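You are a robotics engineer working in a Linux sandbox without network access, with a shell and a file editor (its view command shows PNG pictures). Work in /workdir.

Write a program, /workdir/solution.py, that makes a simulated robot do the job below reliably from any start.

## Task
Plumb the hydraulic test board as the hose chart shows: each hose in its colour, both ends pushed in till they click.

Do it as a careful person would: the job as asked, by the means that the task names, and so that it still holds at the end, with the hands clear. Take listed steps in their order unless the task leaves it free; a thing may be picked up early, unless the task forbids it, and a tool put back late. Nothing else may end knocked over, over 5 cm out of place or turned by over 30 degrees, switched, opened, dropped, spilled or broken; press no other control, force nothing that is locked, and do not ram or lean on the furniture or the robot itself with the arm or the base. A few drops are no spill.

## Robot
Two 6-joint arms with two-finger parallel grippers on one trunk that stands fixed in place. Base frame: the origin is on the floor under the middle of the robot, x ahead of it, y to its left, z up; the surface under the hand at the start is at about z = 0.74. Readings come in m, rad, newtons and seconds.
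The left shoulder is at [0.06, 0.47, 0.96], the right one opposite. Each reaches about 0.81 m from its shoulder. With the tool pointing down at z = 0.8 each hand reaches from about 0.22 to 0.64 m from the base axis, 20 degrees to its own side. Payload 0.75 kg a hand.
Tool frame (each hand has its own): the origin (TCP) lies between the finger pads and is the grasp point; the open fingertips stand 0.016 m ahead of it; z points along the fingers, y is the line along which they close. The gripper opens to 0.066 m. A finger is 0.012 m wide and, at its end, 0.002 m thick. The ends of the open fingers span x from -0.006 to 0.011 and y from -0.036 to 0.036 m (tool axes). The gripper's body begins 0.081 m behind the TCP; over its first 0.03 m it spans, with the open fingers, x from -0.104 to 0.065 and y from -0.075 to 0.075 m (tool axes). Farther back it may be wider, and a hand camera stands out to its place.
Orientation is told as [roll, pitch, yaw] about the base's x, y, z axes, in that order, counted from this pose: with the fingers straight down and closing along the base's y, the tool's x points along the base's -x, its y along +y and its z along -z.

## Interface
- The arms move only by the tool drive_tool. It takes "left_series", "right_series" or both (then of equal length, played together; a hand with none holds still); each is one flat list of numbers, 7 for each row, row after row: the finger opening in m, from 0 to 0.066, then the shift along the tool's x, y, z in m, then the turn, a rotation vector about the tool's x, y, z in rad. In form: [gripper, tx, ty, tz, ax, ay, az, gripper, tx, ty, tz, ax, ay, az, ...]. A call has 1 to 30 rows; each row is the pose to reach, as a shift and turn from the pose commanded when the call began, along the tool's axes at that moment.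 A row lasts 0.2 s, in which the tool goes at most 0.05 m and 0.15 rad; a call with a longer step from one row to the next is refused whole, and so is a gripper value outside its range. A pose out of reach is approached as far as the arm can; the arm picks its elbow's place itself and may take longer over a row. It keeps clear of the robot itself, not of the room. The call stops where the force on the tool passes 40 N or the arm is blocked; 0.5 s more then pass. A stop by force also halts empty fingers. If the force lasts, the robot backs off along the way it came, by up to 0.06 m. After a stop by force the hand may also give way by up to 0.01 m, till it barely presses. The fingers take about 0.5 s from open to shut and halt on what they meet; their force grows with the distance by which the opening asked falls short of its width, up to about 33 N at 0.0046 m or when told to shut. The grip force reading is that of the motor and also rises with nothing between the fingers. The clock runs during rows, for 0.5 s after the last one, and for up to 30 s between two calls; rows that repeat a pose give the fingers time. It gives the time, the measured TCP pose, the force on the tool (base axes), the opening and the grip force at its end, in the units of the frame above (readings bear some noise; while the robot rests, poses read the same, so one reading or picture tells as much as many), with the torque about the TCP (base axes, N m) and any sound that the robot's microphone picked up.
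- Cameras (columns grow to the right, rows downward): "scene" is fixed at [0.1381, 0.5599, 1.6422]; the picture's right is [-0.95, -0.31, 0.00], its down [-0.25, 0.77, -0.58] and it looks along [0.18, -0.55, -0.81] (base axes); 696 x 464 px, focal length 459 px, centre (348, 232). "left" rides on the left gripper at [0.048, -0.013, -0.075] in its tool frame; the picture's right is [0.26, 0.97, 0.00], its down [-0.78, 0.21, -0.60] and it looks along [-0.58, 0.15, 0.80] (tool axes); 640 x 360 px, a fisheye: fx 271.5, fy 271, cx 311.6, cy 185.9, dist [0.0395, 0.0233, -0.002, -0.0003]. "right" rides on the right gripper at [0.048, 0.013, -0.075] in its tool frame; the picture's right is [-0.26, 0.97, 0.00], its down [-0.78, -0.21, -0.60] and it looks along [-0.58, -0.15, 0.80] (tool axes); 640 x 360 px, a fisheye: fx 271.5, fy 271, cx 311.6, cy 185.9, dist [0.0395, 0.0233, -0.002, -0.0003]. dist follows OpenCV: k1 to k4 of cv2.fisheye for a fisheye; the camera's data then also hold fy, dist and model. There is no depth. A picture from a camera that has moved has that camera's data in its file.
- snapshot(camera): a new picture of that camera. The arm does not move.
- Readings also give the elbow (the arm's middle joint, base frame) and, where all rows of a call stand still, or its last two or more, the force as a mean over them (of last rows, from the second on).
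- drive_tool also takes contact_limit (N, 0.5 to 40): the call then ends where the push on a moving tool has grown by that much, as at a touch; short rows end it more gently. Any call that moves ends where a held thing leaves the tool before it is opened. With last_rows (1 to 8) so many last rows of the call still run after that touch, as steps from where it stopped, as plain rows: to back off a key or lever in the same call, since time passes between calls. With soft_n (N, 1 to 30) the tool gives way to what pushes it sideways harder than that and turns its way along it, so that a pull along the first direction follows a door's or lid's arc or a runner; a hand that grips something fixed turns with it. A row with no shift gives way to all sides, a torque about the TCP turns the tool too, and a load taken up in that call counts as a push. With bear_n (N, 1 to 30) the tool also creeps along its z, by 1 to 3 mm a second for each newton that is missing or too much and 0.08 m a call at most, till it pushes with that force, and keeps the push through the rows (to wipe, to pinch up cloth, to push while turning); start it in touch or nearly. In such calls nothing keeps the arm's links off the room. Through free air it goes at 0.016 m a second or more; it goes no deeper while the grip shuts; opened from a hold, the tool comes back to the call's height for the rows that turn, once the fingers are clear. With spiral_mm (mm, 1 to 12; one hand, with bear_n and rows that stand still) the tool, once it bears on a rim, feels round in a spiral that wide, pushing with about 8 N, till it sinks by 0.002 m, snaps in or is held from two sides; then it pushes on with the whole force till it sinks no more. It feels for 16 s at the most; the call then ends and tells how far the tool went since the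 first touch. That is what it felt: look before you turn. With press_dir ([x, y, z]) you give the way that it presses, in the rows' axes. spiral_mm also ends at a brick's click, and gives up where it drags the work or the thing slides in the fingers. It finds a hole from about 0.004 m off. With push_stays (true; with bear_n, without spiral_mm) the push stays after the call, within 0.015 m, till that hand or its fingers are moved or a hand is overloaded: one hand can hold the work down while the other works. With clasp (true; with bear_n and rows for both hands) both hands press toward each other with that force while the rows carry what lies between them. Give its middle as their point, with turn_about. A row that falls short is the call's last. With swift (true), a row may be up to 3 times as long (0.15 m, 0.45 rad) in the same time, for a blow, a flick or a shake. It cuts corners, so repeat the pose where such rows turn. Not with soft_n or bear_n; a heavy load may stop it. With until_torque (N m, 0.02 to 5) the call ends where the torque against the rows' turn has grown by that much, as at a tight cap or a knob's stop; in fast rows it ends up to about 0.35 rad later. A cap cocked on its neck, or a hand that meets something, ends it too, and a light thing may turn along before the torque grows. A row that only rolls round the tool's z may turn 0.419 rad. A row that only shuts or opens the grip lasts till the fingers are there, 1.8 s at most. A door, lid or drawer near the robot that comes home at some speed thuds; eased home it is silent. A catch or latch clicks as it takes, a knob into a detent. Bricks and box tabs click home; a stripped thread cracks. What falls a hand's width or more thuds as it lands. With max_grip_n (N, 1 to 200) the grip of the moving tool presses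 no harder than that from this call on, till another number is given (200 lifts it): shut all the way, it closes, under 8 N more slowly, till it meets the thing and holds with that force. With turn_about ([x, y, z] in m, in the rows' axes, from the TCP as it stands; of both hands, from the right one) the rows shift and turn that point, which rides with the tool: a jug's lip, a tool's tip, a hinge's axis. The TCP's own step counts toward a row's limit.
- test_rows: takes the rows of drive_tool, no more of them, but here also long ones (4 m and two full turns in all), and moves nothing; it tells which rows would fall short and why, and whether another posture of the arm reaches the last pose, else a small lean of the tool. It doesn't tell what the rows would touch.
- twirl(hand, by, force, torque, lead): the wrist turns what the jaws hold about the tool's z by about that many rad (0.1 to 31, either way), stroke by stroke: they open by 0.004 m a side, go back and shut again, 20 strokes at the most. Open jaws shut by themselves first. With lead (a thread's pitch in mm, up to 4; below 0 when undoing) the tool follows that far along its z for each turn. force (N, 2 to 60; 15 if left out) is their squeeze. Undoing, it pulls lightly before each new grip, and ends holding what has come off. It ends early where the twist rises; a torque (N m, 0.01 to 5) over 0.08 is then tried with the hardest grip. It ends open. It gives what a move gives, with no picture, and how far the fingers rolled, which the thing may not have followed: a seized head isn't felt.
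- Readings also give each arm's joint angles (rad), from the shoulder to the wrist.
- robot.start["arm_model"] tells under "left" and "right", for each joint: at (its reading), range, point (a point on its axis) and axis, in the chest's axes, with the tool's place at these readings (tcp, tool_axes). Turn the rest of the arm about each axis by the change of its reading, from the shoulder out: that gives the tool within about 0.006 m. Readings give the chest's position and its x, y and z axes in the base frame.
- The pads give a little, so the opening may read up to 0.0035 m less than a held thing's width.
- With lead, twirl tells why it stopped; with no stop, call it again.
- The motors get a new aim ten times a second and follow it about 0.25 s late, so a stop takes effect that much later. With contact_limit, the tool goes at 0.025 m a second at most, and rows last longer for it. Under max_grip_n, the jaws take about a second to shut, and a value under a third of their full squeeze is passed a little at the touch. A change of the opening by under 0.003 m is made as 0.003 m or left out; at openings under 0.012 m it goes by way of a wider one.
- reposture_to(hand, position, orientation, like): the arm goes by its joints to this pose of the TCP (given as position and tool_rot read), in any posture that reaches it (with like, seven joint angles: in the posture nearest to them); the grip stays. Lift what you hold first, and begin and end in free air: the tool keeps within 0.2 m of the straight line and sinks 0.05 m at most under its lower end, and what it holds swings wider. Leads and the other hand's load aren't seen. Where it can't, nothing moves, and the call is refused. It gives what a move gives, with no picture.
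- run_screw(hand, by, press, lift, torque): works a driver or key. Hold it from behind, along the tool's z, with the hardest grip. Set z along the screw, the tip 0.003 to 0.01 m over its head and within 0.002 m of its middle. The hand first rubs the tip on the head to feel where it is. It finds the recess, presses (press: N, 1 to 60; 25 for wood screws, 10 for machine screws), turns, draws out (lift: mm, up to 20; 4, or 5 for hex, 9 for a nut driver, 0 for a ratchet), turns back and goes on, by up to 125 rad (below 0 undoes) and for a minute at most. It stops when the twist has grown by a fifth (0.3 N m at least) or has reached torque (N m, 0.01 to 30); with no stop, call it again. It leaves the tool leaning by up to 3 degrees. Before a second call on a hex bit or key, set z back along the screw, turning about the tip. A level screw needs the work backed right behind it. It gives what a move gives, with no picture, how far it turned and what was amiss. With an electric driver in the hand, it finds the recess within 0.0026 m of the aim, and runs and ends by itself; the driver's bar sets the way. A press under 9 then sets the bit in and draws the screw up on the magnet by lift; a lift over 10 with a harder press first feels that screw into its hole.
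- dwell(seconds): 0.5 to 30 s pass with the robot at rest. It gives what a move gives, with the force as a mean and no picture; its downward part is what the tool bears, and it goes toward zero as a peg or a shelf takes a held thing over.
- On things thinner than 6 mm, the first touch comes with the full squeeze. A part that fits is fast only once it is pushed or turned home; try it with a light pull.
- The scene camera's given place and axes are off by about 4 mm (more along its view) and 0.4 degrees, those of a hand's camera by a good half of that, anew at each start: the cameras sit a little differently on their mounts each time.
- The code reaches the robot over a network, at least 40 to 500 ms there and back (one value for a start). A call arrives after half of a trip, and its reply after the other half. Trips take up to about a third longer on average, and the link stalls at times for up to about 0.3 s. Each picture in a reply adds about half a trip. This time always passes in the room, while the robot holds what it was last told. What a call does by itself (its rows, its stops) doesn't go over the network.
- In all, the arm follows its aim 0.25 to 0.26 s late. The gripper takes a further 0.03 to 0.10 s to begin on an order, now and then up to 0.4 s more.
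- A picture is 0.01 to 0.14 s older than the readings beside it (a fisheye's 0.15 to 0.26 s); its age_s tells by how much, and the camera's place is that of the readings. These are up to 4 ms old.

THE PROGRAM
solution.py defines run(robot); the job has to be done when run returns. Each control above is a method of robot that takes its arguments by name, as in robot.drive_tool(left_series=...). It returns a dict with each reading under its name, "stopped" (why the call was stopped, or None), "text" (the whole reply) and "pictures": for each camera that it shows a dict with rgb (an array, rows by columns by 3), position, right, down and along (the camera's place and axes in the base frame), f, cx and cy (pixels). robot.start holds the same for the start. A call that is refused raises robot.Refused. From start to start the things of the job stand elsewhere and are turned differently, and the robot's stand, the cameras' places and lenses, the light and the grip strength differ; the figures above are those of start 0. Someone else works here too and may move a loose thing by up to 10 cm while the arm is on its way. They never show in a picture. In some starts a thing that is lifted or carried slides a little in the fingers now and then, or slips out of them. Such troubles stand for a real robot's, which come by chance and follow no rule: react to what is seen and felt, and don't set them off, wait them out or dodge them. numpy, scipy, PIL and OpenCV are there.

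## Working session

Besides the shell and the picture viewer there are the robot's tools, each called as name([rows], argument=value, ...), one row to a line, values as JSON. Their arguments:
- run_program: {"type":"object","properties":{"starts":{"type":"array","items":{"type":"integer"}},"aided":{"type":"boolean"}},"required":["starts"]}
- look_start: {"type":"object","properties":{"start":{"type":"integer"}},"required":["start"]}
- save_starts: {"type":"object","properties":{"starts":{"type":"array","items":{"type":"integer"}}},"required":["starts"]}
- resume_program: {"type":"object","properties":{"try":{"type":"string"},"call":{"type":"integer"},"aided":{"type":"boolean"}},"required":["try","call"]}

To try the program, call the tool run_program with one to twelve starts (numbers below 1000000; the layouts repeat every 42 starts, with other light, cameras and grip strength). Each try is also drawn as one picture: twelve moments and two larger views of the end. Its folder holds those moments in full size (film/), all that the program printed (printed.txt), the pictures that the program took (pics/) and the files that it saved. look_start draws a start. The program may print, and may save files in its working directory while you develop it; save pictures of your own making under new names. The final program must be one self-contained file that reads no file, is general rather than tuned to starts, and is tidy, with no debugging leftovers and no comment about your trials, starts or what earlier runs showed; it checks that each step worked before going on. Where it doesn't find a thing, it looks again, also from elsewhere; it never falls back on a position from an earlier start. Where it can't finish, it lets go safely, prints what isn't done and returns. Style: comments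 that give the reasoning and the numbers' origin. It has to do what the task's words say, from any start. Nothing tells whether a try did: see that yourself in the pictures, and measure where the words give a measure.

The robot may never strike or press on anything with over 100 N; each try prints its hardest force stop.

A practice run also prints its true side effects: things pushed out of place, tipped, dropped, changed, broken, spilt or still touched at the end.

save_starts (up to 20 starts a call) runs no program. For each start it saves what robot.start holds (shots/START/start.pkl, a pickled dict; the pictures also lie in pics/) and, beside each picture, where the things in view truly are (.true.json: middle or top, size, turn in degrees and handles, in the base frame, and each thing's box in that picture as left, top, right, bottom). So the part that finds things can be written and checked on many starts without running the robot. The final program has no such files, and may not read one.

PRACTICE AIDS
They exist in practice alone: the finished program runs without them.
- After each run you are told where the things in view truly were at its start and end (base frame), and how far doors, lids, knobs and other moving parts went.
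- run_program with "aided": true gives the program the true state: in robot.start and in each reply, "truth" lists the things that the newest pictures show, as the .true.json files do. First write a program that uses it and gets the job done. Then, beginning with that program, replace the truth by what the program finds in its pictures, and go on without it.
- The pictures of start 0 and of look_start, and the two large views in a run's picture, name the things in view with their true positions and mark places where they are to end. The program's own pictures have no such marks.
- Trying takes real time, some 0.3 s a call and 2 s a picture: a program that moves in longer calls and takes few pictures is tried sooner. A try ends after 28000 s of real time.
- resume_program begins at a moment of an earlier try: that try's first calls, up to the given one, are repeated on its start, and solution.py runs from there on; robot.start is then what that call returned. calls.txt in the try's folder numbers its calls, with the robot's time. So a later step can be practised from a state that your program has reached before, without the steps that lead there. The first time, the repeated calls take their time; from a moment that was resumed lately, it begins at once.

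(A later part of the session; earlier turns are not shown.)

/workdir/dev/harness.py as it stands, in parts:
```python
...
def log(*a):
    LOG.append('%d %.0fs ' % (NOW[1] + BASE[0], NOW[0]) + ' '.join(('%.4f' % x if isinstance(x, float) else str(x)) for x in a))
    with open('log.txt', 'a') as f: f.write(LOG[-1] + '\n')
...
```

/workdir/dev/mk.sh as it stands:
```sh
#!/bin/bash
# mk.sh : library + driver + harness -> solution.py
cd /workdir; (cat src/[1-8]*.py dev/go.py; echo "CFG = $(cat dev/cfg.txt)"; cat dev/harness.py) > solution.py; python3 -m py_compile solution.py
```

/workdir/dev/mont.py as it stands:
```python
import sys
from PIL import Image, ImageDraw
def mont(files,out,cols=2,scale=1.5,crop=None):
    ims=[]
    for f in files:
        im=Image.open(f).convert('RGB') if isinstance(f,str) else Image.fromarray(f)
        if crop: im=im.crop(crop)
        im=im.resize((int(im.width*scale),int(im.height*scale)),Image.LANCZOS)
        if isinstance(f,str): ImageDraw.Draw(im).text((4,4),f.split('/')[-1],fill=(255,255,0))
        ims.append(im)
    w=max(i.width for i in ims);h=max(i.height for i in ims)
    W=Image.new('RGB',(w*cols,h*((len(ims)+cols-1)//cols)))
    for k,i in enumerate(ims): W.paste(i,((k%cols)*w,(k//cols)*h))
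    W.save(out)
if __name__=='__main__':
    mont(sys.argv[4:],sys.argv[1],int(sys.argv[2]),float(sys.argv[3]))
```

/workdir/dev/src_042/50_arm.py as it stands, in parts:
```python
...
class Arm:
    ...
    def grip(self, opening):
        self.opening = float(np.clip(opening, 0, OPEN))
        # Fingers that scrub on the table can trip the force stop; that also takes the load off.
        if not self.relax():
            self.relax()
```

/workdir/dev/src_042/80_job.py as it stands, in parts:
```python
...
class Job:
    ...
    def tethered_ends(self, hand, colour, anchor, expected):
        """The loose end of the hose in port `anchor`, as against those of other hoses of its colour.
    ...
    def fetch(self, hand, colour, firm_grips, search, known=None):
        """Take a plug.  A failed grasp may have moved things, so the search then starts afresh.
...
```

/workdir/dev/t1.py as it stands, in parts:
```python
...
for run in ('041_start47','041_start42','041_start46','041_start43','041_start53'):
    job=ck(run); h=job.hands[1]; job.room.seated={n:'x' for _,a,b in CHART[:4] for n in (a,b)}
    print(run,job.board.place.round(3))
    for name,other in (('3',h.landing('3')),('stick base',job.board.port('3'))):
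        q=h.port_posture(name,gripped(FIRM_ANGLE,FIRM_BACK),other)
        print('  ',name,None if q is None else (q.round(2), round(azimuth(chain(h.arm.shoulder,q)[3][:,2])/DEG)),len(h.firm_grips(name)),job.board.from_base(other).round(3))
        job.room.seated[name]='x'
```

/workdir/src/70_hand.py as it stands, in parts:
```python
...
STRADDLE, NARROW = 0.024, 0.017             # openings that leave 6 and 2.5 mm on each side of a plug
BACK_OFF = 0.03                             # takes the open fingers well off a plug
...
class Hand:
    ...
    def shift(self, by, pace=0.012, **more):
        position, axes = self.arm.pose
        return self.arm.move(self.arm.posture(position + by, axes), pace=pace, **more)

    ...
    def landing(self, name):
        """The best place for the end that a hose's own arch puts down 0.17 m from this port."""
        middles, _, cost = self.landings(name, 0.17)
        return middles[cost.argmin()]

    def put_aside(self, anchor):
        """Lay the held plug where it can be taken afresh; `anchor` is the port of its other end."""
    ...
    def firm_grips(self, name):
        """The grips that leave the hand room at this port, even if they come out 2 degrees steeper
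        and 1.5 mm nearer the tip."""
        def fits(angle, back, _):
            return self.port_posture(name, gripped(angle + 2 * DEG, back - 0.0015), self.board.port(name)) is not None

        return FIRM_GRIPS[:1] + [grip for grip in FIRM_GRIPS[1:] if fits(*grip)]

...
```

```bash
cd /workdir; cat src/30_view.py src/40_plugs.py
```

```text
# ------------------------------------------------------------------ pictures

def ramp(x, zero, one):
    return np.clip((x - zero) / (one - zero), 0, 1)


class View:
    """One hand-camera picture and the place it was taken from."""

    def __init__(self, picture):
        self.rgb = np.asarray(picture["rgb"])
        self.position = np.array(picture["position"], float)
        u, _, vt = np.linalg.svd(np.array([picture["right"], picture["down"], picture["along"]], float).T)
        self.axes = u @ vt
        self.focal = np.array([picture["f"], picture.get("fy", picture["f"])], float)
        self.centre = np.array([picture["cx"], picture["cy"]], float)
        self.lens = [float(k) for k in picture["dist"]]
        self.free = np.ones(self.rgb.shape[:2], np.float32)     # 0 where something hides the view
        self.gains = np.ones(3)
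        self.maps = {}

    def placed(self, position, axes):
        other = copy.copy(self)
        other.position, other.axes = position, axes
        return other

    def stretch(self, angle):
        a, k = angle * angle, self.lens
        return 1 + a * (k[0] + a * (k[1] + a * (k[2] + a * k[3])))

    def project(self, points):
        q = ((points - self.position) @ self.axes).astype(np.result_type(points, np.float32))
        r = np.hypot(q[..., 0], q[..., 1]) + 1e-9
        angle = np.arctan2(r, q[..., 2])
        return self.centre + self.focal * q[..., :2] * (angle * self.stretch(angle) / r)[..., None]

    def rays(self, pixels):
        xy = (np.asarray(pixels, float) - self.centre) / self.focal
        angle = bent = norm(xy) + 1e-9
        for _ in range(8):
            angle = bent / self.stretch(angle)
        return np.concatenate([xy * (np.sin(angle) / bent)[..., None], np.cos(angle)[..., None]], -1) @ self.axes.T

    def on_level(self, pixels, z):
        rays = self.rays(pixels)
        return self.position + rays * ((z - self.position[2]) / np.minimum(rays[..., 2], -1e-3))[..., None]

    def read(self, image, pixels):
        """Bilinear samples of an image at pixels of any shape; zero outside it."""
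        flat = pixels.reshape(-1, 2).astype(np.float32)
        padded = np.zeros((-(-len(flat) // 512) * 512, 2), np.float32)
        padded[:len(flat)] = flat
        values = cv2.remap(image, padded.reshape(-1, 512, 2), None, cv2.INTER_LINEAR)
        return values.reshape(len(padded), -1)[:len(flat)].reshape(pixels.shape[:-1] + image.shape[2:])

    def sees(self, points):
        return self.read(self.free, self.project(points))

    def hide(self, points):
        cv2.fillConvexPoly(self.free, cv2.convexHull(np.round(self.project(points)).astype(np.int32)), 0)

    def hide_fingers(self, opening, tcp, axes):
        h, w = self.free.shape
        # The lens draws a circle of about 315 px radius; the corners outside it are black.
        self.free = (np.hypot(*np.meshgrid(np.arange(w) - w / 2, np.arange(h) - h / 2)) < 312).astype(np.float32)
        for side in (-1, 1):
            for piece in finger_pieces(opening, side):
                a, b = piece[:, None, None], piece[None, :, None]
                self.hide(tcp + (a + (b - a) * np.linspace(0, 1, 5)[:, None]).reshape(-1, 3) @ axes.T)

    def balanced(self):
        """The picture without its colour cast; what the camera has clipped to white stays white."""
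        if "rgb" not in self.maps:
            rgb = np.minimum(self.rgb * np.float32(self.gains / self.gains.min() / 255), 1)
            self.maps["rgb"] = cv2.GaussianBlur(rgb.astype(np.float32), (0, 0), 0.6)
        return self.maps["rgb"]

    def lab(self):
        if "lab" not in self.maps:
            self.maps["lab"] = cv2.cvtColor(self.balanced(), cv2.COLOR_RGB2Lab)
        return self.maps["lab"]

    def colour(self, name):
        """How well each pixel fits a material, 0 to 1.  Hue and saturation carry the decision,
        since the faces of one plug differ by a factor of three in brightness."""
        if name not in self.maps:
            hue, sat, value = cv2.split(cv2.cvtColor(self.balanced() + 0.02, cv2.COLOR_RGB2HSV))

            def near(middle, full, none):
                return ramp(np.abs((hue - middle + 180) % 360 - 180), none, full)

            lit = ramp(value, 0.08, 0.16)
            # Yellow in a bright picture, and brass that mirrors a lamp, clip in red and then in
            # green; that makes them pale and takes their hue to 60 degrees.
            glare = near(58, 8, 16) * ramp(value, 0.85, 0.97)
            self.maps[name] = {
                "red": lambda: near(0, 12, 24) * ramp(sat, 0.25, 0.45) * lit,
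                "blue": lambda: near(224, 18, 35) * ramp(sat, 0.28, 0.48) * lit,
                "green": lambda: near(132, 25, 50) * ramp(sat, 0.22, 0.4) * lit,
                "yellow": lambda: np.maximum(near(48, 8, 16) * ramp(sat, 0.42, 0.62) * lit, glare * ramp(sat, 0.25, 0.45)),
                "white": lambda: ramp(sat, 0.27, 0.15) * ramp(value, 0.25, 0.45),
                "brass": lambda: np.maximum(near(46, 16, 28) * ramp(sat, 0.35, 0.58) * lit, glare * ramp(sat, 0.04, 0.14)),
                "steel": lambda: ramp(sat, 0.38, 0.2),
            }[name]().astype(np.float32)
        return self.maps[name]


def finger_pieces(opening, side):
    """Convex pieces of one finger in the tool frame, from sections (z, x from, x to, thickness)."""
    rings = [np.array([(x, side * (opening / 2 + y), z) for x in (x0, x1) for y in (0, thick)])
             for z, x0, x1, thick in FINGER_SECTIONS]
    return [np.r_[a, b] for a, b in zip(rings, rings[1:])]


FINGER_SECTIONS = [(0.0155, -0.002, 0.009, 0.002), (-0.03, -0.0095, 0.02, 0.019),
                   (-0.04, -0.011, 0.022, 0.036), (-0.075, -0.016, 0.024, 0.042)]


# ------------------------------------------------------------------ ports

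def level_patch(view, centre, half, step):
    """Brassiness of the picture, laid out on the level of the ports round `centre`."""
    if "ring" not in view.maps:
        # Green less blue is high on brass, and near zero or below on all that surrounds a port.
        g, b = view.rgb[..., 1].astype(np.float32), view.rgb[..., 2].astype(np.float32)
        view.maps["ring"] = (g - b) / (g + b + 40)
    span = step * np.arange(-half, half + 1)
    pixels = view.project(centre + np.stack([*np.meshgrid(span, span), np.zeros((len(span),) * 2)], -1))
    return view.read(view.maps["ring"], pixels), view.read(view.free, pixels)


def ring_pattern(step, blur):
    half = round((RING_OUTER + 0.0021) / step)
    r = step * np.hypot(*np.mgrid[-half:half + 1, -half:half + 1])
    return (erf((r - RING_INNER) / blur) - erf((r - RING_OUTER) / blur)).astype(np.float32) / 2, half


def find_rings(view, middle):
    """All ring-like spots on the level of the ports, best first."""
    step, half = 0.001, 330
    patch, free = level_patch(view, middle, half, step)
    pattern, n = ring_pattern(step, 0.0014)
    fit = cv2.matchTemplate(patch, pattern, cv2.TM_CCOEFF_NORMED)
    zero_mean = pattern - pattern.mean()
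    depth = cv2.matchTemplate(patch, zero_mean / (zero_mean ** 2).sum(), cv2.TM_CCORR)
    fit[(depth < 0.04) | (free[n:-n, n:-n] < 0.5)] = 0
    rows, cols = np.nonzero((fit == cv2.dilate(fit, np.ones((11, 11)))) & (fit > 0.55))
    best = np.argsort(-fit[rows, cols])[:40]
    return middle + step * np.c_[cols[best] + n - half, rows[best] + n - half, 0 * best]


def measure_rings(view, ports, reach, least=0.72):
    """Indices and pixels of the ports' rings that show within `reach` of where they should, and
    correlate with the pattern by `least`."""
    step = 0.0004
    pattern, n = ring_pattern(step, 0.001)
    half = n + round(reach / step)
    indices, pixels = [], []
    for k, port in enumerate(ports):
        offset = view.position - port
        # Skip rings that are under about 3 px deep in the picture.
        if offset[2] <= 0 or dot(offset, offset) / offset[2] > 0.75:
            continue
        patch, free = level_patch(view, port, half, step)
        fit = cv2.matchTemplate(patch, pattern, cv2.TM_CCOEFF_NORMED)
        i, j = np.unravel_index(fit.argmax(), fit.shape)
        if fit[i, j] < least or min(i, j) == 0 or max(i, j) == len(fit) - 1:
            continue
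        if free[i:i + 2 * n + 1, j:j + 2 * n + 1][pattern > 0.3].min() < 0.5:
            continue
        fine = [(a - c) / (2 * (a + c - 2 * b)) for a, b, c in (fit[i, j - 1:j + 2], fit[i - 1:i + 2, j])]
        indices.append(k)
        pixels.append(view.project(port + step * np.array([j + fine[0] + n - half, i + fine[1] + n - half, 0])))
    return np.array(indices, int), np.reshape(pixels, (-1, 2))


def resect(view, points, pixels):
    """The view moved so that the points fall on the pixels."""
    def moved(x):
        return view.placed(view.position + x[:3], turn(x[3:]) @ view.axes)

    def residuals(x):
        return np.r_[(moved(x).project(points) - pixels).ravel(), x[:3] / 0.1, x[3:] / 0.3]

    return moved(robust_fit(residuals, np.zeros(6), rounds=6, scale=3))


def recognise_ports(view, ports):
    """Tell which ring is which port while the camera's turn is still up to 10 degrees off.
    Any two rings taken for two ports fix a similarity; the one that explains most rings wins."""
    rings = find_rings(view, ports.mean(0))
    seen, model = rings[:, 0] + 1j * rings[:, 1], ports[:, 0] + 1j * ports[:, 1]
    guesses = []
    for a, b in itertools.combinations(range(min(len(seen), 14)), 2):
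        factor = (seen[a] - seen[b]) / (model[:, None] - model + 1e-9)
        for i, j in zip(*np.nonzero((np.abs(np.log(np.abs(factor))) < 0.3) & (np.abs(np.angle(factor)) < 0.5))):
            miss = np.abs((seen[a] + factor[i, j] * (model - model[i]))[:, None] - seen)
            guesses.append((np.exp(-(miss.min(1) / 0.008) ** 2).sum(), miss.argmin(1), miss.min(1) < 0.012))
    best = np.zeros(0, int), np.zeros((0, 2))
    for _, ring_of, matched in sorted(guesses, key=lambda g: -g[0])[:5]:
        indices, pixels, trial = np.nonzero(matched)[0], view.project(rings[ring_of[matched]]), view
        for reach in (0.008, 0.003):
            if len(indices) >= 4:
                trial = resect(trial, ports[indices], pixels)
                indices, pixels = measure_rings(trial, ports, reach)
        # The manifold's ports alone are evenly spaced and could be miscounted by one.
        if len(indices) > len(best[0]) and (indices >= 8).sum() >= 2:
            best = indices, pixels
    return best


# ------------------------------------------------------------------ plugs
# A plug is found by laying its outline over the pictures.  The outline is a set of point pairs,
# one just inside and one just outside an edge; a pair counts where the inside has the right
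# material and the outside differs from it.

class Plug:
    def __init__(self, tip, axis, score=0.0, roll=0.0):
        self.tip, self.axis, self.score, self.roll = np.array(tip, float), unit(axis), score, roll

    def at(self, back):
        return self.tip - back * self.axis

    @property
    def middle(self):
        return self.at(PLUG_LENGTH / 2)


BODY, BRASS, STEEL = range(3)


def outline_table():
    """Rows: distance from the tip, radius, is it a hexagon, angle round the axis from the line of
    sight, the edge's normal (to the side, toward the tip), material inside, weight, rim or not."""
    rows = []
    for s in (-1, 1):
        side = s * np.pi / 2
        rows += [(b, BODY_R, 1, side, s, 0, BODY, 1, 0) for b in (0.0165, 0.02, 0.0235, 0.027, 0.0297)]
        rows += [(b, r, 0, side, 0.87 * s, -0.5, BODY, 1, 0) for b, r in ((0.0325, 0.0051), (0.0348, 0.0038))]
        rows += [(0.0395, HOSE_R + 0.0002, 0, side, s, 0, BODY, 0.7, 0)]
        rows += [(b, COLLAR_R, 1, side, s, 0, BRASS, 1, 0) for b in (0.0105, 0.0125)]
        rows += [(b, NIPPLE_R, 0, side, s, 0, STEEL, 1, 0) for b in (0.0035, 0.006)]
        rows += [(COLLAR_END, 0.0064, 0, s * a * DEG, 0, -1, BRASS, 1, 0) for a in (12, 38)]
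        rows += [(NIPPLE_END, 0.0066, 0, s * a * DEG, 0, 1, BRASS, 1, 1) for a in (36, 54)]
    rows += [(0.0, 0.0, 0, 0, 0, 1, STEEL, 2, 0)]
    return np.array(rows, np.float32).T


OUTLINE = outline_table()


def outline_fit(view, colour, tips, axes, rolls, blur):
    """Per hypothesis: the weighted sum of good pairs, and of pairs that can be seen at all."""
    back, radius, hexagon, angle, aside, ahead, material, weight, rim = OUTLINE
    sight = view.position - (tips - PLUG_LENGTH / 2 * axes)
    distance = norm(sight)
    sight = sight / distance[:, None]
    facing = dot(sight, axes)
    toward = unit(sight - facing[:, None] * axes)
    across = np.cross(axes, toward)
    # A hexagon looks between 0.87 and 1 times as wide as it is from corner to corner.
    level = unit(np.cross(axes, [0.02, 0.01, 1.0]))
    phase = np.arctan2(dot(np.cross(level, across), axes), dot(level, across)) - rolls
    width = np.cos((phase + np.pi / 6) % (np.pi / 3) - np.pi / 6)
    r = radius * (1 + hexagon * (width[:, None] - 1))
    # Seen from ahead, the collar's outline is the far rim of its face.
    near = r * np.cos(angle) * np.where((rim > 0) & (facing[:, None] > 0), -1, 1)
    gap = np.maximum(blur, 1.3 * distance / view.focal[0])[:, None] * np.where(material == STEEL, 0.8, 1)
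    gap = np.minimum(gap, np.where(material == BODY, 0.004, 0.0025))
    lengthwise = unit(axes - facing[:, None] * sight)

    def mix(*terms):
        return sum(k[..., None].astype(np.float32) * v[:, None].astype(np.float32) for k, v in terms)

    edge = tips[:, None].astype(np.float32) + mix((-back, axes), (near, toward), (r * np.sin(angle), across))
    normal = mix((gap * aside, across), (gap * ahead, lengthwise))
    inside, outside = view.project(edge - normal), view.project(edge + normal)
    key = ("stack", colour)
    if key not in view.maps:
        view.maps[key] = np.dstack([view.colour(colour), view.colour("brass"), view.colour("steel"), view.free])
    a, b = view.read(view.maps[key], inside), view.read(view.maps[key], outside)
    pick = np.arange(len(back)), material.astype(int)
    step = view.read(view.lab(), inside) - view.read(view.lab(), outside)
    contrast = np.sqrt(dot(step, step))
    right, also = a[:, pick[0], pick[1]], b[:, pick[0], pick[1]]
    good = right * (0.7 * contrast / (contrast + 14) + 0.3 * (1 - also)) / 0.8
    seen = weight * a[..., 3] * ramp(np.abs(facing), 0.97, 0.85)[:, None]
    return (good * seen).sum(1), seen.sum(1)


def plug_scores(views, colour, tips, axes, rolls, blur):
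    """About 0.8 for a plug in plain view; what is hidden counts as a middling 0.3."""
    good, seen = np.sum([outline_fit(v, colour, tips, axes, rolls, blur) for v in views], 0)
    whole = OUTLINE[7].sum()
    missing = 0.2 * whole + 0.25 * (len(views) * whole - seen)
    return (good + 0.3 * missing) / (seen + missing)


def refine_plug(views, colour, plug, spread, swing, penalty, rounds=12, count=160):
    """Cross-entropy search round `plug`: `spread` in metres, `swing` in radians."""
    rng = np.random.default_rng(0)
    frame = np.linalg.svd(plug.axis[None])[2][1:]
    mean = np.r_[plug.middle, 0, 0, plug.roll]
    cov = np.diag(np.r_[np.ones(3) * spread, swing, swing, 0.4] ** 2)
    floor = np.diag(np.r_[np.ones(3) * 0.0001, 0.004, 0.004, 0.02] ** 2)

    def poses(x):
        axes = unit(plug.axis + x[:, 3:5] @ frame)
        return x[:, :3] + axes * PLUG_LENGTH / 2, axes, x[:, 5]

    for k in range(rounds):
        x = rng.multivariate_normal(mean, cov + floor, count)
        x[0] = mean
        tips, axes, rolls = poses(x)
        value = plug_scores(views, colour, tips, axes, rolls, max(0.0006, np.max(spread) * 0.7 ** (k + 1)))
        value -= penalty(tips, axes)
        best = x[np.argsort(-value)[:count // 7]]
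        cov = 0.35 * cov + 0.65 * (best - mean).T @ (best - mean) / len(best)
        mean = best.mean(0)
    tips, axes, rolls = poses(mean[None])
    return Plug(tips[0], axes[0], float(plug_scores(views, colour, tips, axes, rolls, 0.0008)[0]), rolls[0])


def plug_seeds(view, colour, level):
    """Pixels inside patches of the colour that are as thick as a plug and have brass beside them."""
    depth = cv2.distanceTransform((view.colour(colour) * view.free > 0.45).astype(np.uint8), cv2.DIST_L2, 5)
    brass = cv2.distanceTransform((view.colour("brass") < 0.45).astype(np.uint8), cv2.DIST_L2, 5)
    rows, cols = np.nonzero(depth > 1.5)
    pixels = np.c_[cols, rows].astype(float)
    size = norm(view.on_level(pixels, level) - view.position) / view.focal[0]    # metres a pixel
    thick = depth[rows, cols] * size
    keep = np.nonzero((thick > 0.0032) & (brass[rows, cols] * size < 0.016) & (size < 0.0018))[0]
    seeds = []
    for k in keep[np.argsort(-np.minimum(thick[keep], 0.006) + 0.1 * np.abs(brass[rows, cols] * size - 0.008)[keep])]:
        if depth[rows[k], cols[k]] > 0:
            seeds.append(pixels[k])
            cv2.circle(depth, (int(cols[k]), int(rows[k])), int(0.005 / size[k]), 0, -1)
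    return np.reshape(seeds, (-1, 2))


def find_plugs(views, colour, levels, dips, allowed, penalty, most=6):
    """Plugs of a colour whose middle is near one of `levels` and that point down by about one
    of `dips`, among the places that `allowed` passes; best first."""
    turns = heading(np.arange(18) * 20 * DEG)
    directions = np.concatenate([np.cos(d) * turns[::1 if d < 1 else 2] + np.sin(d) * DOWN for d in dips])
    points = [v.on_level(plug_seeds(v, colour, np.mean(levels))[:, None], np.array(levels)) for v in views]
    points = np.concatenate([p.reshape(-1, 3) for p in points])
    points = points[allowed(points)][:700] if len(points) else points
    if not len(points):
        return []
    axes = np.tile(directions, (len(points), 1))
    tips = np.repeat(points, len(directions), 0) + 0.022 * axes
    value = np.concatenate([plug_scores(views, colour, tips[k:k + 4000], axes[k:k + 4000], 0.26, 0.0028)
                            for k in range(0, len(tips), 4000)])
    value -= penalty(tips, axes)
    found = []
    for _ in range(2 * most):
        k = int(np.argmax(value))
        if value[k] < 0.33:
            break
        plug = refine_plug(views, colour, Plug(tips[k], axes[k]), 0.003, 0.2, penalty, count=120)
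        value[(norm(tips - 0.018 * axes - (tips[k] - 0.018 * axes[k])) < 0.012) & (axes @ axes[k] > 0)] = 0
        # With its collar hidden, any stretch of hose close to the camera would pass for a plug.
        if any(view.sees(plug.at(COLLAR_END)) > 0.5 for view in views):
            found.append(plug)

    def apart(a, b):
        aside = max(norm(np.cross(a.middle - b.middle, unit(a.middle - view.position))) for view in views)
        return aside > (0.011 if a.axis @ b.axis > 0 else 0.02)

    best = []
    for plug in sorted(found, key=lambda p: penalty(p.tip[None], p.axis[None])[0] - p.score):
        if all(apart(plug, other) for other in best):
            best.append(plug)
    return best[:most]
```

```bash
cd /workdir; ls runs | tail -20; d=$(ls -d runs/044*89*); echo $d; awk '$1>=700 && $1<=900' $d/log.txt | cut -c1-220 | head -120
```

```text
041_start52
041_start53
041_start57
041_start61
044_start102
044_start103
044_start84
044_start85
044_start86
044_start88
044_start89
044_start90
044_start92
044_start93
044_start95
044_start97
045_start126
045_start127
046_start127
047_start127
runs/044_start89
700 1501s   ck
700 1501s == plug white 6 anchor None
706 1511s  near ends white ['mid [ 0.2824 -0.2889  0.7466] az -3 dip 0 s 0.77', 'mid [ 0.4086 -0.1976  0.7458] az -8 dip -2 s 0.68', 'mid [ 0.2821 -0.2892  0.7463] az -4 dip 0 s 0.77', 'mid [ 0.4083 -0.1984  0.7458] az -
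711 1528s   close look mid [ 0.4075 -0.1986  0.7475] az -7 dip -0 s 0.83 
713 1532s   above mid [ 0.4076 -0.1987  0.7474] az -7 dip -0 s 0.84 now 0.82 firm [52. 24.  0.  0.  2.] 0.0240 [ 0.94  0.58  2.06 -1.36  0.58 -0.87]
718 1540s   picked mid [ 0.4077 -0.1988  0.7473] az -7 dip -1 s 0.83  miss [ 0.4 -2.8 -0. ] theta 52.6 back 22.4 n 0.4 y -1.6 w 0.0122
719 1542s   landing [ 0.32  -0.238  0.746]
720 1545s   dangle mid [ 0.4476 -0.2822  0.9662] az -6 dip 20 s 1.00 [ 0.55  0.1   1.74 -0.21  1.07 -2.4 ]
720 1545s   port 6 az 95 [ 0.74  0.53  2.11 -1.36 -0.7   0.63]
725 1555s   hold: slide 2.0 score 0.53 w 0.0122 
725 1555s   rings 1 [0.5 0.1 0.1]
726 1558s   tap    tip 0.6 -7.2 -0.2 [ 1.2  0.9 13.8]
727 1562s   tap    tip 0.8 0.2 -4.4 [-3.2 -0.8  9.5]
728 1563s HEARD snap
728 1563s   push   tip 1.8 0.0 -10.5 [-7.9 -8.4 28.9]
731 1567s   ck
731 1567s == plug white bucket rod anchor 6
735 1578s  loose end? ['mid [ 0.4843 -0.0449  0.7593] az 133 dip 20 s 0.42', 'mid [ 0.4374 -0.0749  0.789 ] az 27 dip -10 s 0.40', 'mid [ 0.2955 -0.0947  0.7965] az 16 dip 19 s 0.39']
737 1581s  loose end? ['mid [ 0.3147 -0.1453  0.7527] az 17 dip 5 s 0.75', 'mid [ 0.2944 -0.091   0.7926] az 11 dip 7 s 0.41', 'mid [ 0.3952 -0.0757  0.7977] az 111 dip 46 s 0.37']
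742 1599s   close look mid [ 0.3148 -0.1442  0.7474] az 15 dip 0 s 0.84 
742 1599s   draw out -0.0008392334 0.018616239 0.050984085
745 1607s   above mid [ 0.3148 -0.1442  0.7472] az 15 dip 2 s 0.84 now 0.80 LOOSE [90. 24.  0.  0.  4.] 0.0240 [ 0.92  0.56  1.85  0.    0.74 -2.5 ]
748 1612s   picked mid [ 0.3148 -0.1441  0.7472] az 15 dip 3 s 0.83  miss [ 1.  -1.2 -0.3] theta 89.3 back 23.7 n 3.6 y 2.5 w 0.0106
753 1622s   laid mid [ 0.3388 -0.2757  0.7461] az -80 dip 0 s 1.00 [ 0.63  0.43  2.13 -0.02  0.59 -1.1 ]
753 1622s   ck
753 1622s == plug white bucket rod anchor 6
757 1629s   close look mid [ 0.3056 -0.2104  0.7498] az -98 dip 22 s 0.18 
759 1635s  loose end? ['mid [ 0.3088 -0.198   0.7477] az -1 dip 7 s 0.72', 'mid [0.4239 0.1432 0.7575] az -104 dip 19 s 0.55']
763 1645s   close look mid [ 0.3093 -0.1987  0.7479] az -2 dip -2 s 0.85 
765 1651s   above mid [ 0.3094 -0.1988  0.7479] az -2 dip -2 s 0.84 now 0.77 LOOSE [90. 24.  0.  1.  4.] 0.0240 [ 0.86  0.46  2.06 -0.04  0.61  0.93]
768 1656s   picked mid [ 0.3094 -0.1988  0.7477] az -2 dip -3 s 0.84  miss [0.8 0.  0.9] theta -90.4 back 24.5 n -4.6 y -0.2 w 0.0118
772 1663s STOPPED right joints allow a turn about the tool's z of: [1.396, -4.712] | stops so far: 3, the hardest at 43 N | stopped in row 2 (right hand): the force on the tool passed its limit at 40 N (the readings ar
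774 1666s   laid mid [ 0.3943 -0.2574  0.7461] az -64 dip 0 s 1.00 [0.58 0.54 1.91 0.01 0.7  1.69]
774 1666s   ck
774 1666s == plug white bucket rod anchor 6
779 1680s   close look mid [ 0.3101 -0.2356  0.7484] az -94 dip -5 s 0.15 
781 1686s  loose end? ['mid [ 0.32   -0.1809  0.7513] az 15 dip 1 s 0.75', 'mid [ 0.4801 -0.0562  0.7693] az 85 dip 41 s 0.35', 'mid [ 0.507  -0.0471  0.7571] az 21 dip 14 s 0.34']
783 1691s   draw out 0.010351749 0.053433355 0.0439842
786 1699s   close look mid [ 0.3206 -0.1807  0.7475] az 14 dip -2 s 0.83 
788 1704s   above mid [ 0.3206 -0.1807  0.7472] az 14 dip 0 s 0.83 now 0.80 LOOSE [90. 24.  0.  0.  4.] 0.0240 [ 0.86  0.5   1.99 -0.04  0.62 -2.49]
791 1709s   picked mid [ 0.3205 -0.1808  0.7471] az 14 dip 1 s 0.82  miss [-0.7 -0.8 -1.1] theta 88.6 back 22.1 n 3.0 y 1.7 w 0.0106
796 1720s   laid mid [ 0.3096 -0.2788  0.7461] az -88 dip 0 s 1.00 [ 0.68  0.38  2.22 -0.04  0.56 -0.89]
796 1720s   ck
796 1720s == plug white bucket rod anchor 6
800 1727s   close look mid [ 0.3003 -0.3974  0.7537] az -120 dip -26 s 0.30 
802 1732s  loose end? ['mid [ 0.2957 -0.2201  0.745 ] az -19 dip 3 s 0.75', 'mid [0.4312 0.1255 0.7672] az -109 dip 56 s 0.57']
806 1742s   close look mid [ 0.2958 -0.221   0.7479] az -21 dip 0 s 0.87 
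808 1748s   above mid [ 0.2958 -0.2209  0.7477] az -20 dip 0 s 0.85 now 0.77 LOOSE [90. 24.  0.  1.  4.] 0.0240 [0.83 0.42 2.14 0.   0.58 1.19]
811 1753s   picked mid [ 0.2959 -0.221   0.7476] az -20 dip -2 s 0.86  miss [ 0.3  1.1 -0. ] theta -91.9 back 23.7 n -3.3 y 1.1 w 0.0118
816 1761s   laid mid [ 0.3672 -0.2685  0.7461] az -72 dip 0 s 1.00 [0.58 0.47 2.03 0.05 0.63 1.79]
816 1761s   ck
816 1761s == plug white bucket rod anchor 6
819 1770s   draw out 0.012367289 0.03556479 0.022202909
822 1776s   close look mid [ 0.2058 -0.1849  0.7506] az -4 dip -18 s 0.30 
824 1781s  loose end? ['mid [ 0.3136 -0.1888  0.7524] az 5 dip 4 s 0.76', 'mid [ 0.4989 -0.0471  0.7566] az -9 dip -15 s 0.32']
828 1791s   close look mid [ 0.314  -0.1884  0.7477] az 5 dip -1 s 0.84 
830 1797s   above mid [ 0.3138 -0.1882  0.7477] az 5 dip 1 s 0.85 now 0.83 LOOSE [90. 24.  0.  0.  4.] 0.0240 [ 0.86  0.48  2.01 -0.02  0.63 -2.34]
833 1802s   picked mid [ 0.3138 -0.1882  0.7475] az 5 dip 2 s 0.85  miss [0.2 0.3 0.2] theta 88.7 back 23.1 n 4.3 y 0.6 w 0.0106
838 1812s   laid mid [ 0.3243 -0.2778  0.7461] az -84 dip 0 s 1.00 [ 0.66  0.41  2.17 -0.04  0.57 -0.99]
838 1812s   ck
838 1812s == plug white bucket rod anchor 6
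842 1819s   close look mid [ 0.3231 -0.3371  0.7546] az -86 dip 35 s 0.30 
844 1825s  loose end? ['mid [ 0.2979 -0.2123  0.7497] az -15 dip 7 s 0.78', 'mid [0.4228 0.0719 0.7744] az 68 dip -42 s 0.54', 'mid [ 0.3101 -0.0502  0.7867] az 101 dip -5 s 0.46', 'mid [ 0.3106 -0.0951  0.7875] az -100 
848 1834s   close look mid [ 0.2977 -0.2133  0.7476] az -16 dip -0 s 0.84 
850 1839s   above mid [ 0.2976 -0.2133  0.7475] az -16 dip -1 s 0.84 now 0.78 LOOSE [90. 24.  0.  1.  4.] 0.0240 [ 0.84  0.43  2.11 -0.    0.6   1.13]
853 1844s   picked mid [ 0.2977 -0.2134  0.7473] az -16 dip -2 s 0.85  miss [-0.1  0.8 -0.8] theta -91.6 back 23.5 n -3.2 y 0.8 w 0.0118
857 1852s STOPPED right joints allow a turn about the tool's z of: [1.047, -5.061] | stops so far: 4, the hardest at 43 N | stopped in row 2 (right hand): the force on the tool passed its limit at 40 N (the readings ar
859 1854s   laid mid [ 0.3243 -0.2778  0.7461] az -84 dip 0 s 1.00 [0.63 0.39 2.2  0.05 0.54 2.05]
859 1854s   ck
859 1854s == plug white bucket rod anchor 6
864 1867s   close look mid [ 0.3002 -0.2231  0.7455] az -48 dip 1 s 0.29 
866 1873s  loose end? ['mid [ 0.3019 -0.2177  0.7491] az -19 dip 7 s 0.77', 'mid [0.423  0.0728 0.7722] az 66 dip -44 s 0.54', 'mid [ 0.3115 -0.0949  0.7879] az -97 dip -15 s 0.46']
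870 1883s   close look mid [ 0.3015 -0.2186  0.7479] az -19 dip 1 s 0.79 
872 1889s   above mid [ 0.3015 -0.2185  0.7478] az -19 dip -1 s 0.85 now 0.80 LOOSE [90. 24.  0.  1.  4.] 0.0240 [0.82 0.43 2.11 0.01 0.6  1.14]
877 1897s   picked mid [ 0.3016 -0.2187  0.7477] az -19 dip -2 s 0.85  miss [-0.6 -2.  -0.8] theta -91.1 back 24.5 n -3.9 y 3.3 w 0.0106
882 1906s   laid mid [ 0.3243 -0.2778  0.7461] az -84 dip 0 s 1.00 [0.64 0.4  2.19 0.03 0.55 2.08]
882 1906s   ck
882 1906s == plug white bucket rod anchor 6
884 1911s  loose end? ['mid [ 0.317  -0.2472  0.7509] az -37 dip 4 s 0.75', 'mid [ 0.3116 -0.0869  0.7902] az 98 dip 19 s 0.54', 'mid [0.4248 0.0759 0.7691] az 63 dip -45 s 0.52', 'mid [0.4161 0.0489 0.7647] az -109 dip 
889 1927s   close look mid [ 0.3168 -0.2483  0.7483] az -37 dip -1 s 0.84 
891 1932s   above mid [ 0.3169 -0.2483  0.7481] az -37 dip -1 s 0.84 now 0.78 firm [ 70.  24. -30.   0.   0.] 0.0170 [ 0.95  0.7   1.74 -0.37  1.26 -1.42]
896 1940s   picked mid [ 0.3169 -0.2483  0.7482] az -37 dip -0 s 0.84  miss [-1.6 -2.  -0.4] theta 69.5 back 22.5 n -0.4 y 0.5 w 0.0118
897 1941s   port bucket rod az 85 [ 0.51  0.84  1.7  -1.28 -0.94  0.62]
```

```bash
cd /workdir; cat dev/pics.py dev/m9.py dev/p1.py dev/lib.py; cat dev/harness.py
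```

```text
# pics.py run out cols scale call call ... : pictures of these calls (numbers as in log.txt)
import sys; sys.path.insert(0,'/workdir/dev')
from lib import *
L=load(sys.argv[1]); d=glob.glob(f'/workdir/runs/{sys.argv[1]}*')[0]
base=int(open(d+'/log.txt').readline().split()[0]) if L[0][2].get('t',0)>0.5 else 0
if os.path.exists(d+'/base.txt'): base=int(open(d+'/base.txt').read())
ims=[]
for a in sys.argv[5:]:
    ks=range(int(a.split('-')[0]),int(a.split('-')[-1])+1)
    for k in ks:
        n,kw,rep=L[k-base]
        if isinstance(rep,dict):
            for s,p in rep['pictures'].items():
                if p['rgb'] is not None: ims.append(cv2.putText(p['rgb'].copy(),'%d %s'%(k,s),(2,16),0,0.6,(255,255,0),2))
mont(ims,sys.argv[2],int(sys.argv[3]),float(sys.argv[4]))
import re,glob,sys,numpy as np
np.set_printoptions(precision=3,suppress=True,linewidth=200)
rows=[]
for d in sorted(glob.glob('/workdir/runs/0[3-9]*')):
    if int(d.split('/')[-1][:3])<int(sys.argv[1]): continue
    try: T=open(d+'/log.txt').read()
    except: continue
    m=re.search(r'right \[.*?\] \[(.*?)\]',T)
    if not m or 'DEVDROP' in T: continue
    B=np.array(m.group(1).split(),float)
    blocks=re.split(r'\n\d+ \d+s == ',T)
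    for a,b in zip(blocks,blocks[1:]):
        if a.startswith('plug') and 'anchor None' in a.split('\n')[0] and 'HEARD snap' in a and b.startswith('plug'):
            f=lambda s:np.array(s.split(),float)
            land=f(re.search(r'landing \[(.*?)\]',a).group(1)); az=int(re.search(r' port .* az (\S+)',a).group(1))
            dg=re.search(r'dangle mid \[(.*?)\] az (\S+) dip (\S+)',a)
            c=re.search(r'close look mid \[(.*?)\] az (\S+) dip (\S+) s (\S+)',b)
            if not c: print(d[-11:],a.split()[2],"NO CLOSE LOOK"); continue
            name=a.split()[2]; out=1 if name in 'PT123' else -1
            p=f(c.group(1)); 
            print(d[-11:],name,'B',B[:2],'az %4d'%az,'land',(land-[B[0],B[1],0])[:2]*[1,out],'err',((p-land)*[1,out,1]),'paz %4d dip %3d s %s'%(int(c.group(2))*out,int(c.group(3)),c.group(4)),'dangle',((f(dg.group(1))-land)*[1,out,1])[:2],dg.group(2),dg.group(3),'LOOSE' if 'LOOSE' in b else '')
            if float(c.group(4))>0.55: rows.append([abs(az)>50,'PT123456'.index(name),*((p-land)*[1,out,1])[:2]])
r=np.array(rows)
for s in (0,1):
    k=r[:,0]==s; print('side' if s else 'front',k.sum(),r[k,2:].mean(0),r[k,2:].std(0))
    for n in range(8):
        kk=k&(r[:,1]==n)
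        if kk.any(): print('   ','PT123456'[n],kk.sum(),r[kk,2:].mean(0),r[kk,2:].std(0))
import re,glob,sys,pickle,numpy as np
np.set_printoptions(precision=3,suppress=True,linewidth=200)
f=lambda s:np.array(s.split(),float)
for d in sorted(glob.glob('/workdir/runs/04[1-9]*')):
    if int(d.split('/')[-1][:3])<int(sys.argv[1]): continue
    T=open(d+'/log.txt').read(); L=pickle.load(open(d+'/log.pkl','rb'))
    B=f(re.search(r'right \[.*?\] \[(.*?)\]',T).group(1))
    for b in re.split(r'\n\d+ \d+s == ',T):
        if not b.startswith('receive') or 'laid' not in b or 'dangle' not in b: continue
        col,side=b.split('\n')[0].split()[1:3]; out=1 if side=='left' else -1
        dg=re.search(r'dangle mid \[(.*?)\] az (\S+) dip (\S+)',b); ld=re.search(r'(\d+) \d+s   laid mid \[(.*?)\]',b); th=re.search(r'theta (\S+)',b).group(1)
        k=int(ld.group(1)); laid=f(ld.group(2))
        for n,kw,rep in L[k+1:]:
            if isinstance(rep,dict) and rep.get('pictures'):
                E=[np.array(t['centre']) for t in rep.get('truth',[]) if t['name']==col+' hose end']
                i=[j for j,e in enumerate(E) if np.linalg.norm(e[:2]-laid[:2])<0.04]
                if i and len(E)%2==0:
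                    e,t=E[i[0]],E[i[0]^1]
                    print(d[-11:],col[0],side[0],'Bx %.2f'%B[0],'laid',(laid-B)[:2]*[1,out],'dangle',((f(dg.group(1))-laid)*[1,out,1]),dg.group(2),dg.group(3),'th',th,'plug err',(e-laid)[:2]*[1,out],'tail',(t-laid)[:2]*[1,out],'R' if 'REFUSED' in b else '')
                break
import glob,pickle,time,os,sys
from PIL import Image
exec(''.join(open(f).read() for f in sorted(glob.glob('/workdir/src/[1-8]*.py'))))
from mont import mont
np.set_printoptions(precision=4,suppress=True,linewidth=200)
def load(run):
    d=glob.glob(f'/workdir/runs/{run}*')[0]; L=pickle.load(open(d+'/log.pkl','rb')); by={}
    for f in sorted(glob.glob(d+'/pics/*.png')):
        im=np.array(Image.open(f).convert('RGB')); by[int(im.astype(np.int64).sum())]=im
    for n,kw,rep in L:
        if isinstance(rep,dict):
            for p in rep['pictures'].values(): p['rgb']=by.get(p['rgb'])
    return L
class Stub: pass
def all_views(run,state,start=None):
    L=load(run); r=Stub(); r.start=start or L[0][2]; arms=[Arm(r,'left'),Arm(r,'right')]
    for a,e in zip(arms,state['e']): a.errors=e
    out=[]
    for k,(n,kw,rep) in enumerate(L):
        if not isinstance(rep,dict): continue
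        for a in arms:
            if 'left_position' in rep: a.note(rep)
        for a in arms:
            if a.side in rep['pictures'] and rep['pictures'][a.side]['rgb'] is not None:
                v=a.view_of(rep['pictures'][a.side]); v.call=k; v.poses={x.side:x.pose for x in arms}; v.truth=rep.get('truth'); out.append(v)
    return out
def rect(v,origin,ex,ey,xr,yr,step,grid=0.02,gamma=0.5):
    xs=np.arange(*xr,step); ys=np.arange(*yr,step)[::-1]
    P=origin+xs[None,:,None]*ex+ys[:,None,None]*ey
    im=cv2.remap(v.rgb,v.project(P).astype(np.float32),None,cv2.INTER_CUBIC); im=(255*(im/255.)**gamma).astype(np.uint8).copy()
    for g in np.arange(np.ceil(xr[0]/grid),xr[1]/grid):
        c=int(round((g*grid-xr[0])/step)); im[::3,min(c,im.shape[1]-1)]=(255,0,0); cv2.putText(im,'%d'%round(g*grid*1000),(c,10),0,0.35,(0,0,255))
    for g in np.arange(np.ceil(yr[0]/grid),yr[1]/grid):
        c=int(round((ys[0]-g*grid)/step)); im[min(max(c,0),len(im)-1),::3]=(255,0,0); cv2.putText(im,'%d'%round(g*grid*1000),(0,c),0,0.35,(0,0,255))
    return im
class _U(pickle.Unpickler):
    def persistent_load(s,k): return Stub() if k=='robot' else globals()[k]
exec('def upgrade'+open('/workdir/dev/harness.py').read().split('def upgrade')[1])
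def cks(run): return sorted(int(f.split('ck_')[1][:-4]) for f in glob.glob(f'/workdir/runs/{run}*/ck_*'))
def ck(run,call=None): return upgrade(_U(open(glob.glob(f'/workdir/runs/{run}*/ck_{call or cks(run)[0]}.pkl')[0],'rb')).load())
def views(run):
    job=ck(run); V=all_views(run,{'e':[h.arm.errors for h in job.hands]})
    for v in V: v.gains=job.hands[v.arm.side=='right'].arm.gains
    return job,{v.call:v for v in V}
def log(*a): pass
def show(p): return 'mid %s az %.1f dip %.1f s %.2f'%(p.middle.round(4),azimuth(p.axis)/DEG,-np.arcsin(p.axis[2])/DEG,p.score)
def overlay(v,plug,scale=7,half=48):
    c=v.project(plug.middle).astype(int); x0,y0=c-half
    M=np.array([[scale,0,-x0*scale+scale/2],[0,scale,-y0*scale+scale/2]],float)
    im=cv2.warpAffine(v.rgb,M,(2*half*scale,2*half*scale),flags=cv2.INTER_CUBIC); im=(255*(im/255.)**0.7).astype(np.uint8)
    F=frames(plug.axis,UP+[1e-3,0,0])
    for s,r in ((0,0.0003),(0.002,NIPPLE_R),(NIPPLE_END,COLLAR_R),(COLLAR_END,COLLAR_R),(COLLAR_END,BODY_R),(BODY_END,BODY_R),(PLUG_LENGTH,0.003)):
        for a in np.arange(6)*60*DEG+30*DEG+plug.roll:
            p=v.project(plug.at(s)+r*(np.cos(a)*F[:,0]+np.sin(a)*F[:,1]))@M[:,:2].T+M[:,2]; cv2.circle(im,tuple(p.astype(int)),2,(0,255,255) if np.cos(a)>-0.1 else (255,0,255),-1)
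    return im


# ---- development harness (not part of the final program)
import pickle, time, traceback, os
np.set_printoptions(precision=4, suppress=True, linewidth=200)
_inner_run = run
class Rec:
    def __init__(s, robot, past=()):
        s.r = robot; s.Refused = robot.Refused; s.log = [('start', {}, s.slim(robot.start))]; s.start = robot.start
    def slim(s, rep):
        rep = dict(rep); rep['pictures'] = {k: {**p, 'rgb': int(np.asarray(p['rgb'], np.int64).sum())} for k, p in rep.get('pictures', {}).items()}
        return rep
    def __getattr__(s, name):
        def call(**kw):
            try: rep = getattr(s.r, name)(**kw)
            except s.Refused as e:
                s.log.append((name, kw, str(e))); raise
            s.log.append((name, kw, s.slim(rep)))
            if 't' in rep: NOW[0] = rep['t']
            NOW[1] += 1
            return rep
        return call
class Limit(BaseException): pass
LIMIT = [1e9]
NOW = [0, 0]; LOG = []
def log(*a):
    LOG.append('%d %.0fs ' % (NOW[1] + BASE[0], NOW[0]) + ' '.join(('%.4f' % x if isinstance(x, float) else str(x)) for x in a))
    with open('log.txt', 'a') as f: f.write(LOG[-1] + '\n')
def said(rep):
    return ' | '.join(l for l in rep['text'].split('\n') if not l.startswith(('left_', 'right_', 'chest', 't:')))
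def run(robot):
    r = Rec(robot); t0 = time.time(); c0 = time.process_time()
    try: _inner_run(r)
    except Limit: log('LIMIT')
    except Exception: print(traceback.format_exc()[-1500:]); log(traceback.format_exc())
    finally:
        log('real %.0f cpu %.0f' % (time.time() - t0, time.process_time() - c0))
        pickle.dump(r.log, open('log.pkl', 'wb'))
class _P(pickle.Pickler):
    def persistent_id(s, o):
        if isinstance(o, type) and globals().get(o.__name__) is o and o.__module__ == __name__: return o.__name__
        if type(o).__name__ in ('Rec', 'Stub', 'Replay'): return 'robot'
def checkpoint(obj, name=None):
    with open(name or 'ck_%d.pkl' % (NOW[1] + BASE[0]), 'wb') as f: _P(f).dump(obj)
    log('  ck')
    if NOW[0] > LIMIT[0]: raise Limit()
BASE = [0]
def restore(robot, run, call):
    import glob
    class U(pickle.Unpickler):
        def persistent_load(s, k): return robot if k == 'robot' else globals()[k]
    BASE[0] = call; open('base.txt', 'w').write(str(call))
    return upgrade(U(open(glob.glob('/workdir/runs/%s*/ck_%d.pkl' % (run, call))[0], 'rb')).load())
def show(p): return 'mid %s az %.0f dip %.0f s %.2f' % (p.middle.round(4), azimuth(p.axis) / DEG, -np.arcsin(p.axis[2]) / DEG, p.score)
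def inhand(h):
    n = np.array([h.axis[2], 0, -h.axis[0]]); d = h.tip - PINCH
    return 'theta %.1f back %.1f n %.1f' % (np.arctan2(h.axis[0], h.axis[2]) / DEG, d @ h.axis * 1000, d @ n * 1000)
def truths(arm, colour):
    for n, kw, rep in arm.robot.log[::-1]:
        if isinstance(rep, dict) and rep.get('pictures'): return [t for t in rep.get('truth', []) if t['name'] == colour + ' hose end']
    return []
def tell(arm, colour, plug):
    ts = truths(arm, colour)
    if not ts: return ''
    t = min(ts, key=lambda t: norm(np.array(t['centre']) - plug.middle))
    return '[true %s dip %d]' % (((np.array(t['centre']) - plug.middle) * 1000).round(1), 90 - t['tilt'])
def upgrade(job):
    for h in job.hands:
        a = h.arm
        if not hasattr(h, 'awkward'): h.awkward = np.zeros((0, 3))
        if 'shoulder' in a.__dict__: a.nominal = a.__dict__.pop('shoulder'); a.errors = np.r_[a.errors, 0, 0, 0]
    for h in job.hands: h.__dict__.setdefault('resting', {})
    return job
```

```bash
cd /workdir; python3 dev/pics.py 044_start89 v/a.png 3 1.0 725 735 737 740-744 747 755-759; python3 -c "
from PIL import Image; print(Image.open('/workdir/v/a.png').size)"
```

```text
(1920, 1080)
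```

View /workdir/v/a.png

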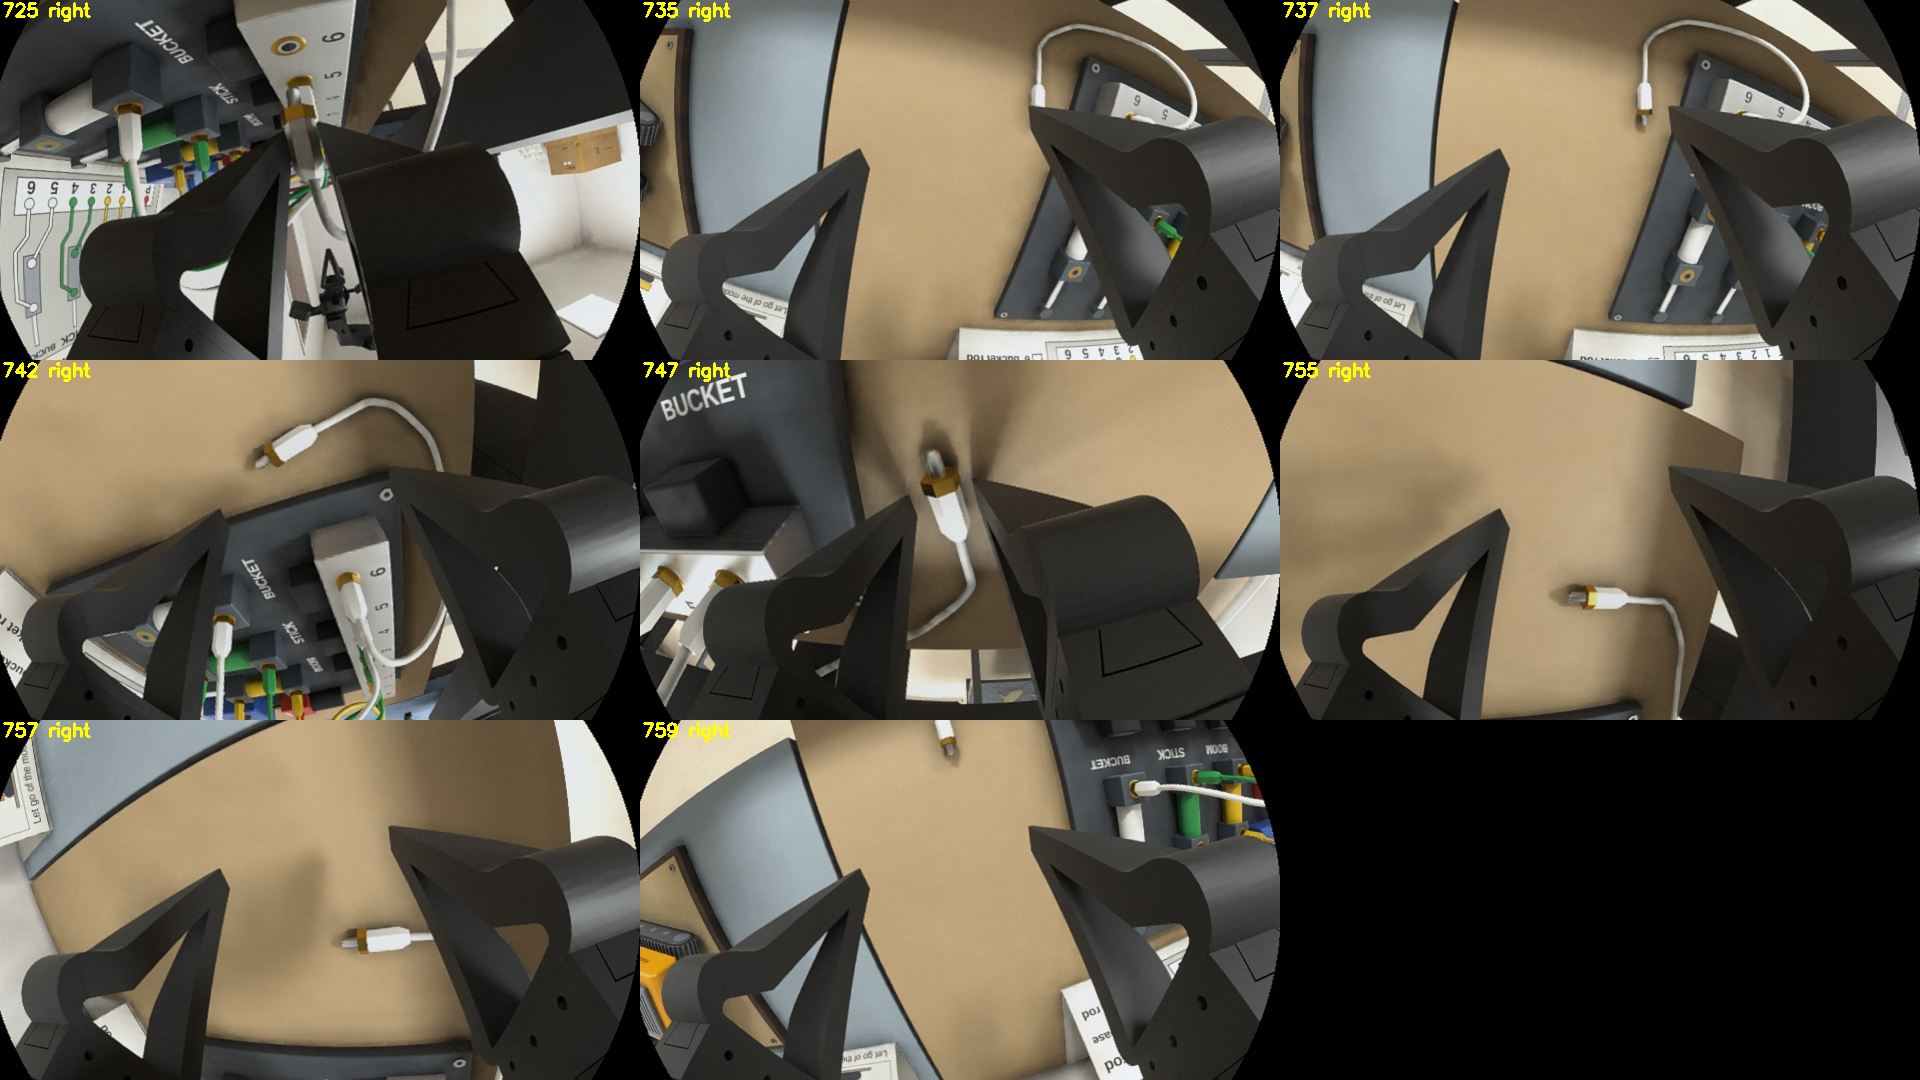

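```bash
cd /workdir; cat > dev/cfg.txt <<'E'
{'limit':400, 89:('044_start89',753), 'do':"""
h=job.hands[1]
def snap(tag):
    robot.snapshot(camera='scene'); robot.snapshot(camera='right'); log('SNAP',tag)
def let_go(self, away):
    snap('down')
    self.arm.grip(STRADDLE); self.held=None
    snap('open')
    self.shift(BACK_OFF*away, rest=0)
    snap('up')
    robot.dwell(seconds=3)
    snap('3s')
Hand.let_go=let_go
for k in range(2):
    job.fetch(h,'white',h.firm_grips('bucket rod'),lambda: job.tethered_ends(h,'white','6',h.landing('6')))
    snap('picked')
    h.put_aside('6')
"""}
E
bash dev/mk.sh; cat dev/exp.py | head -20
```

```text
code='''
def watch(col,n):
    for i in range(n):
        rep=robot.snapshot(camera='scene'); log('W',[t['centre'] for t in rep['truth'] if t['name']==col+' hose end'])
h=job.hands[0]; job.fetch(h,'red',h.firm_grips('P'),lambda: job.free_ends(h,'red')); watch('red',1)
h.peel(); watch('red',8)
h.dangle(h.spot(0.03,0.3,0.75),h.carried().axis); watch('red',22)
for s in (2,3,5):
    robot.dwell(seconds=s); watch('red',5)
'''
open('cfg.txt','w').write(repr({'limit':2600,'do':{126:code,127:code}}))
```

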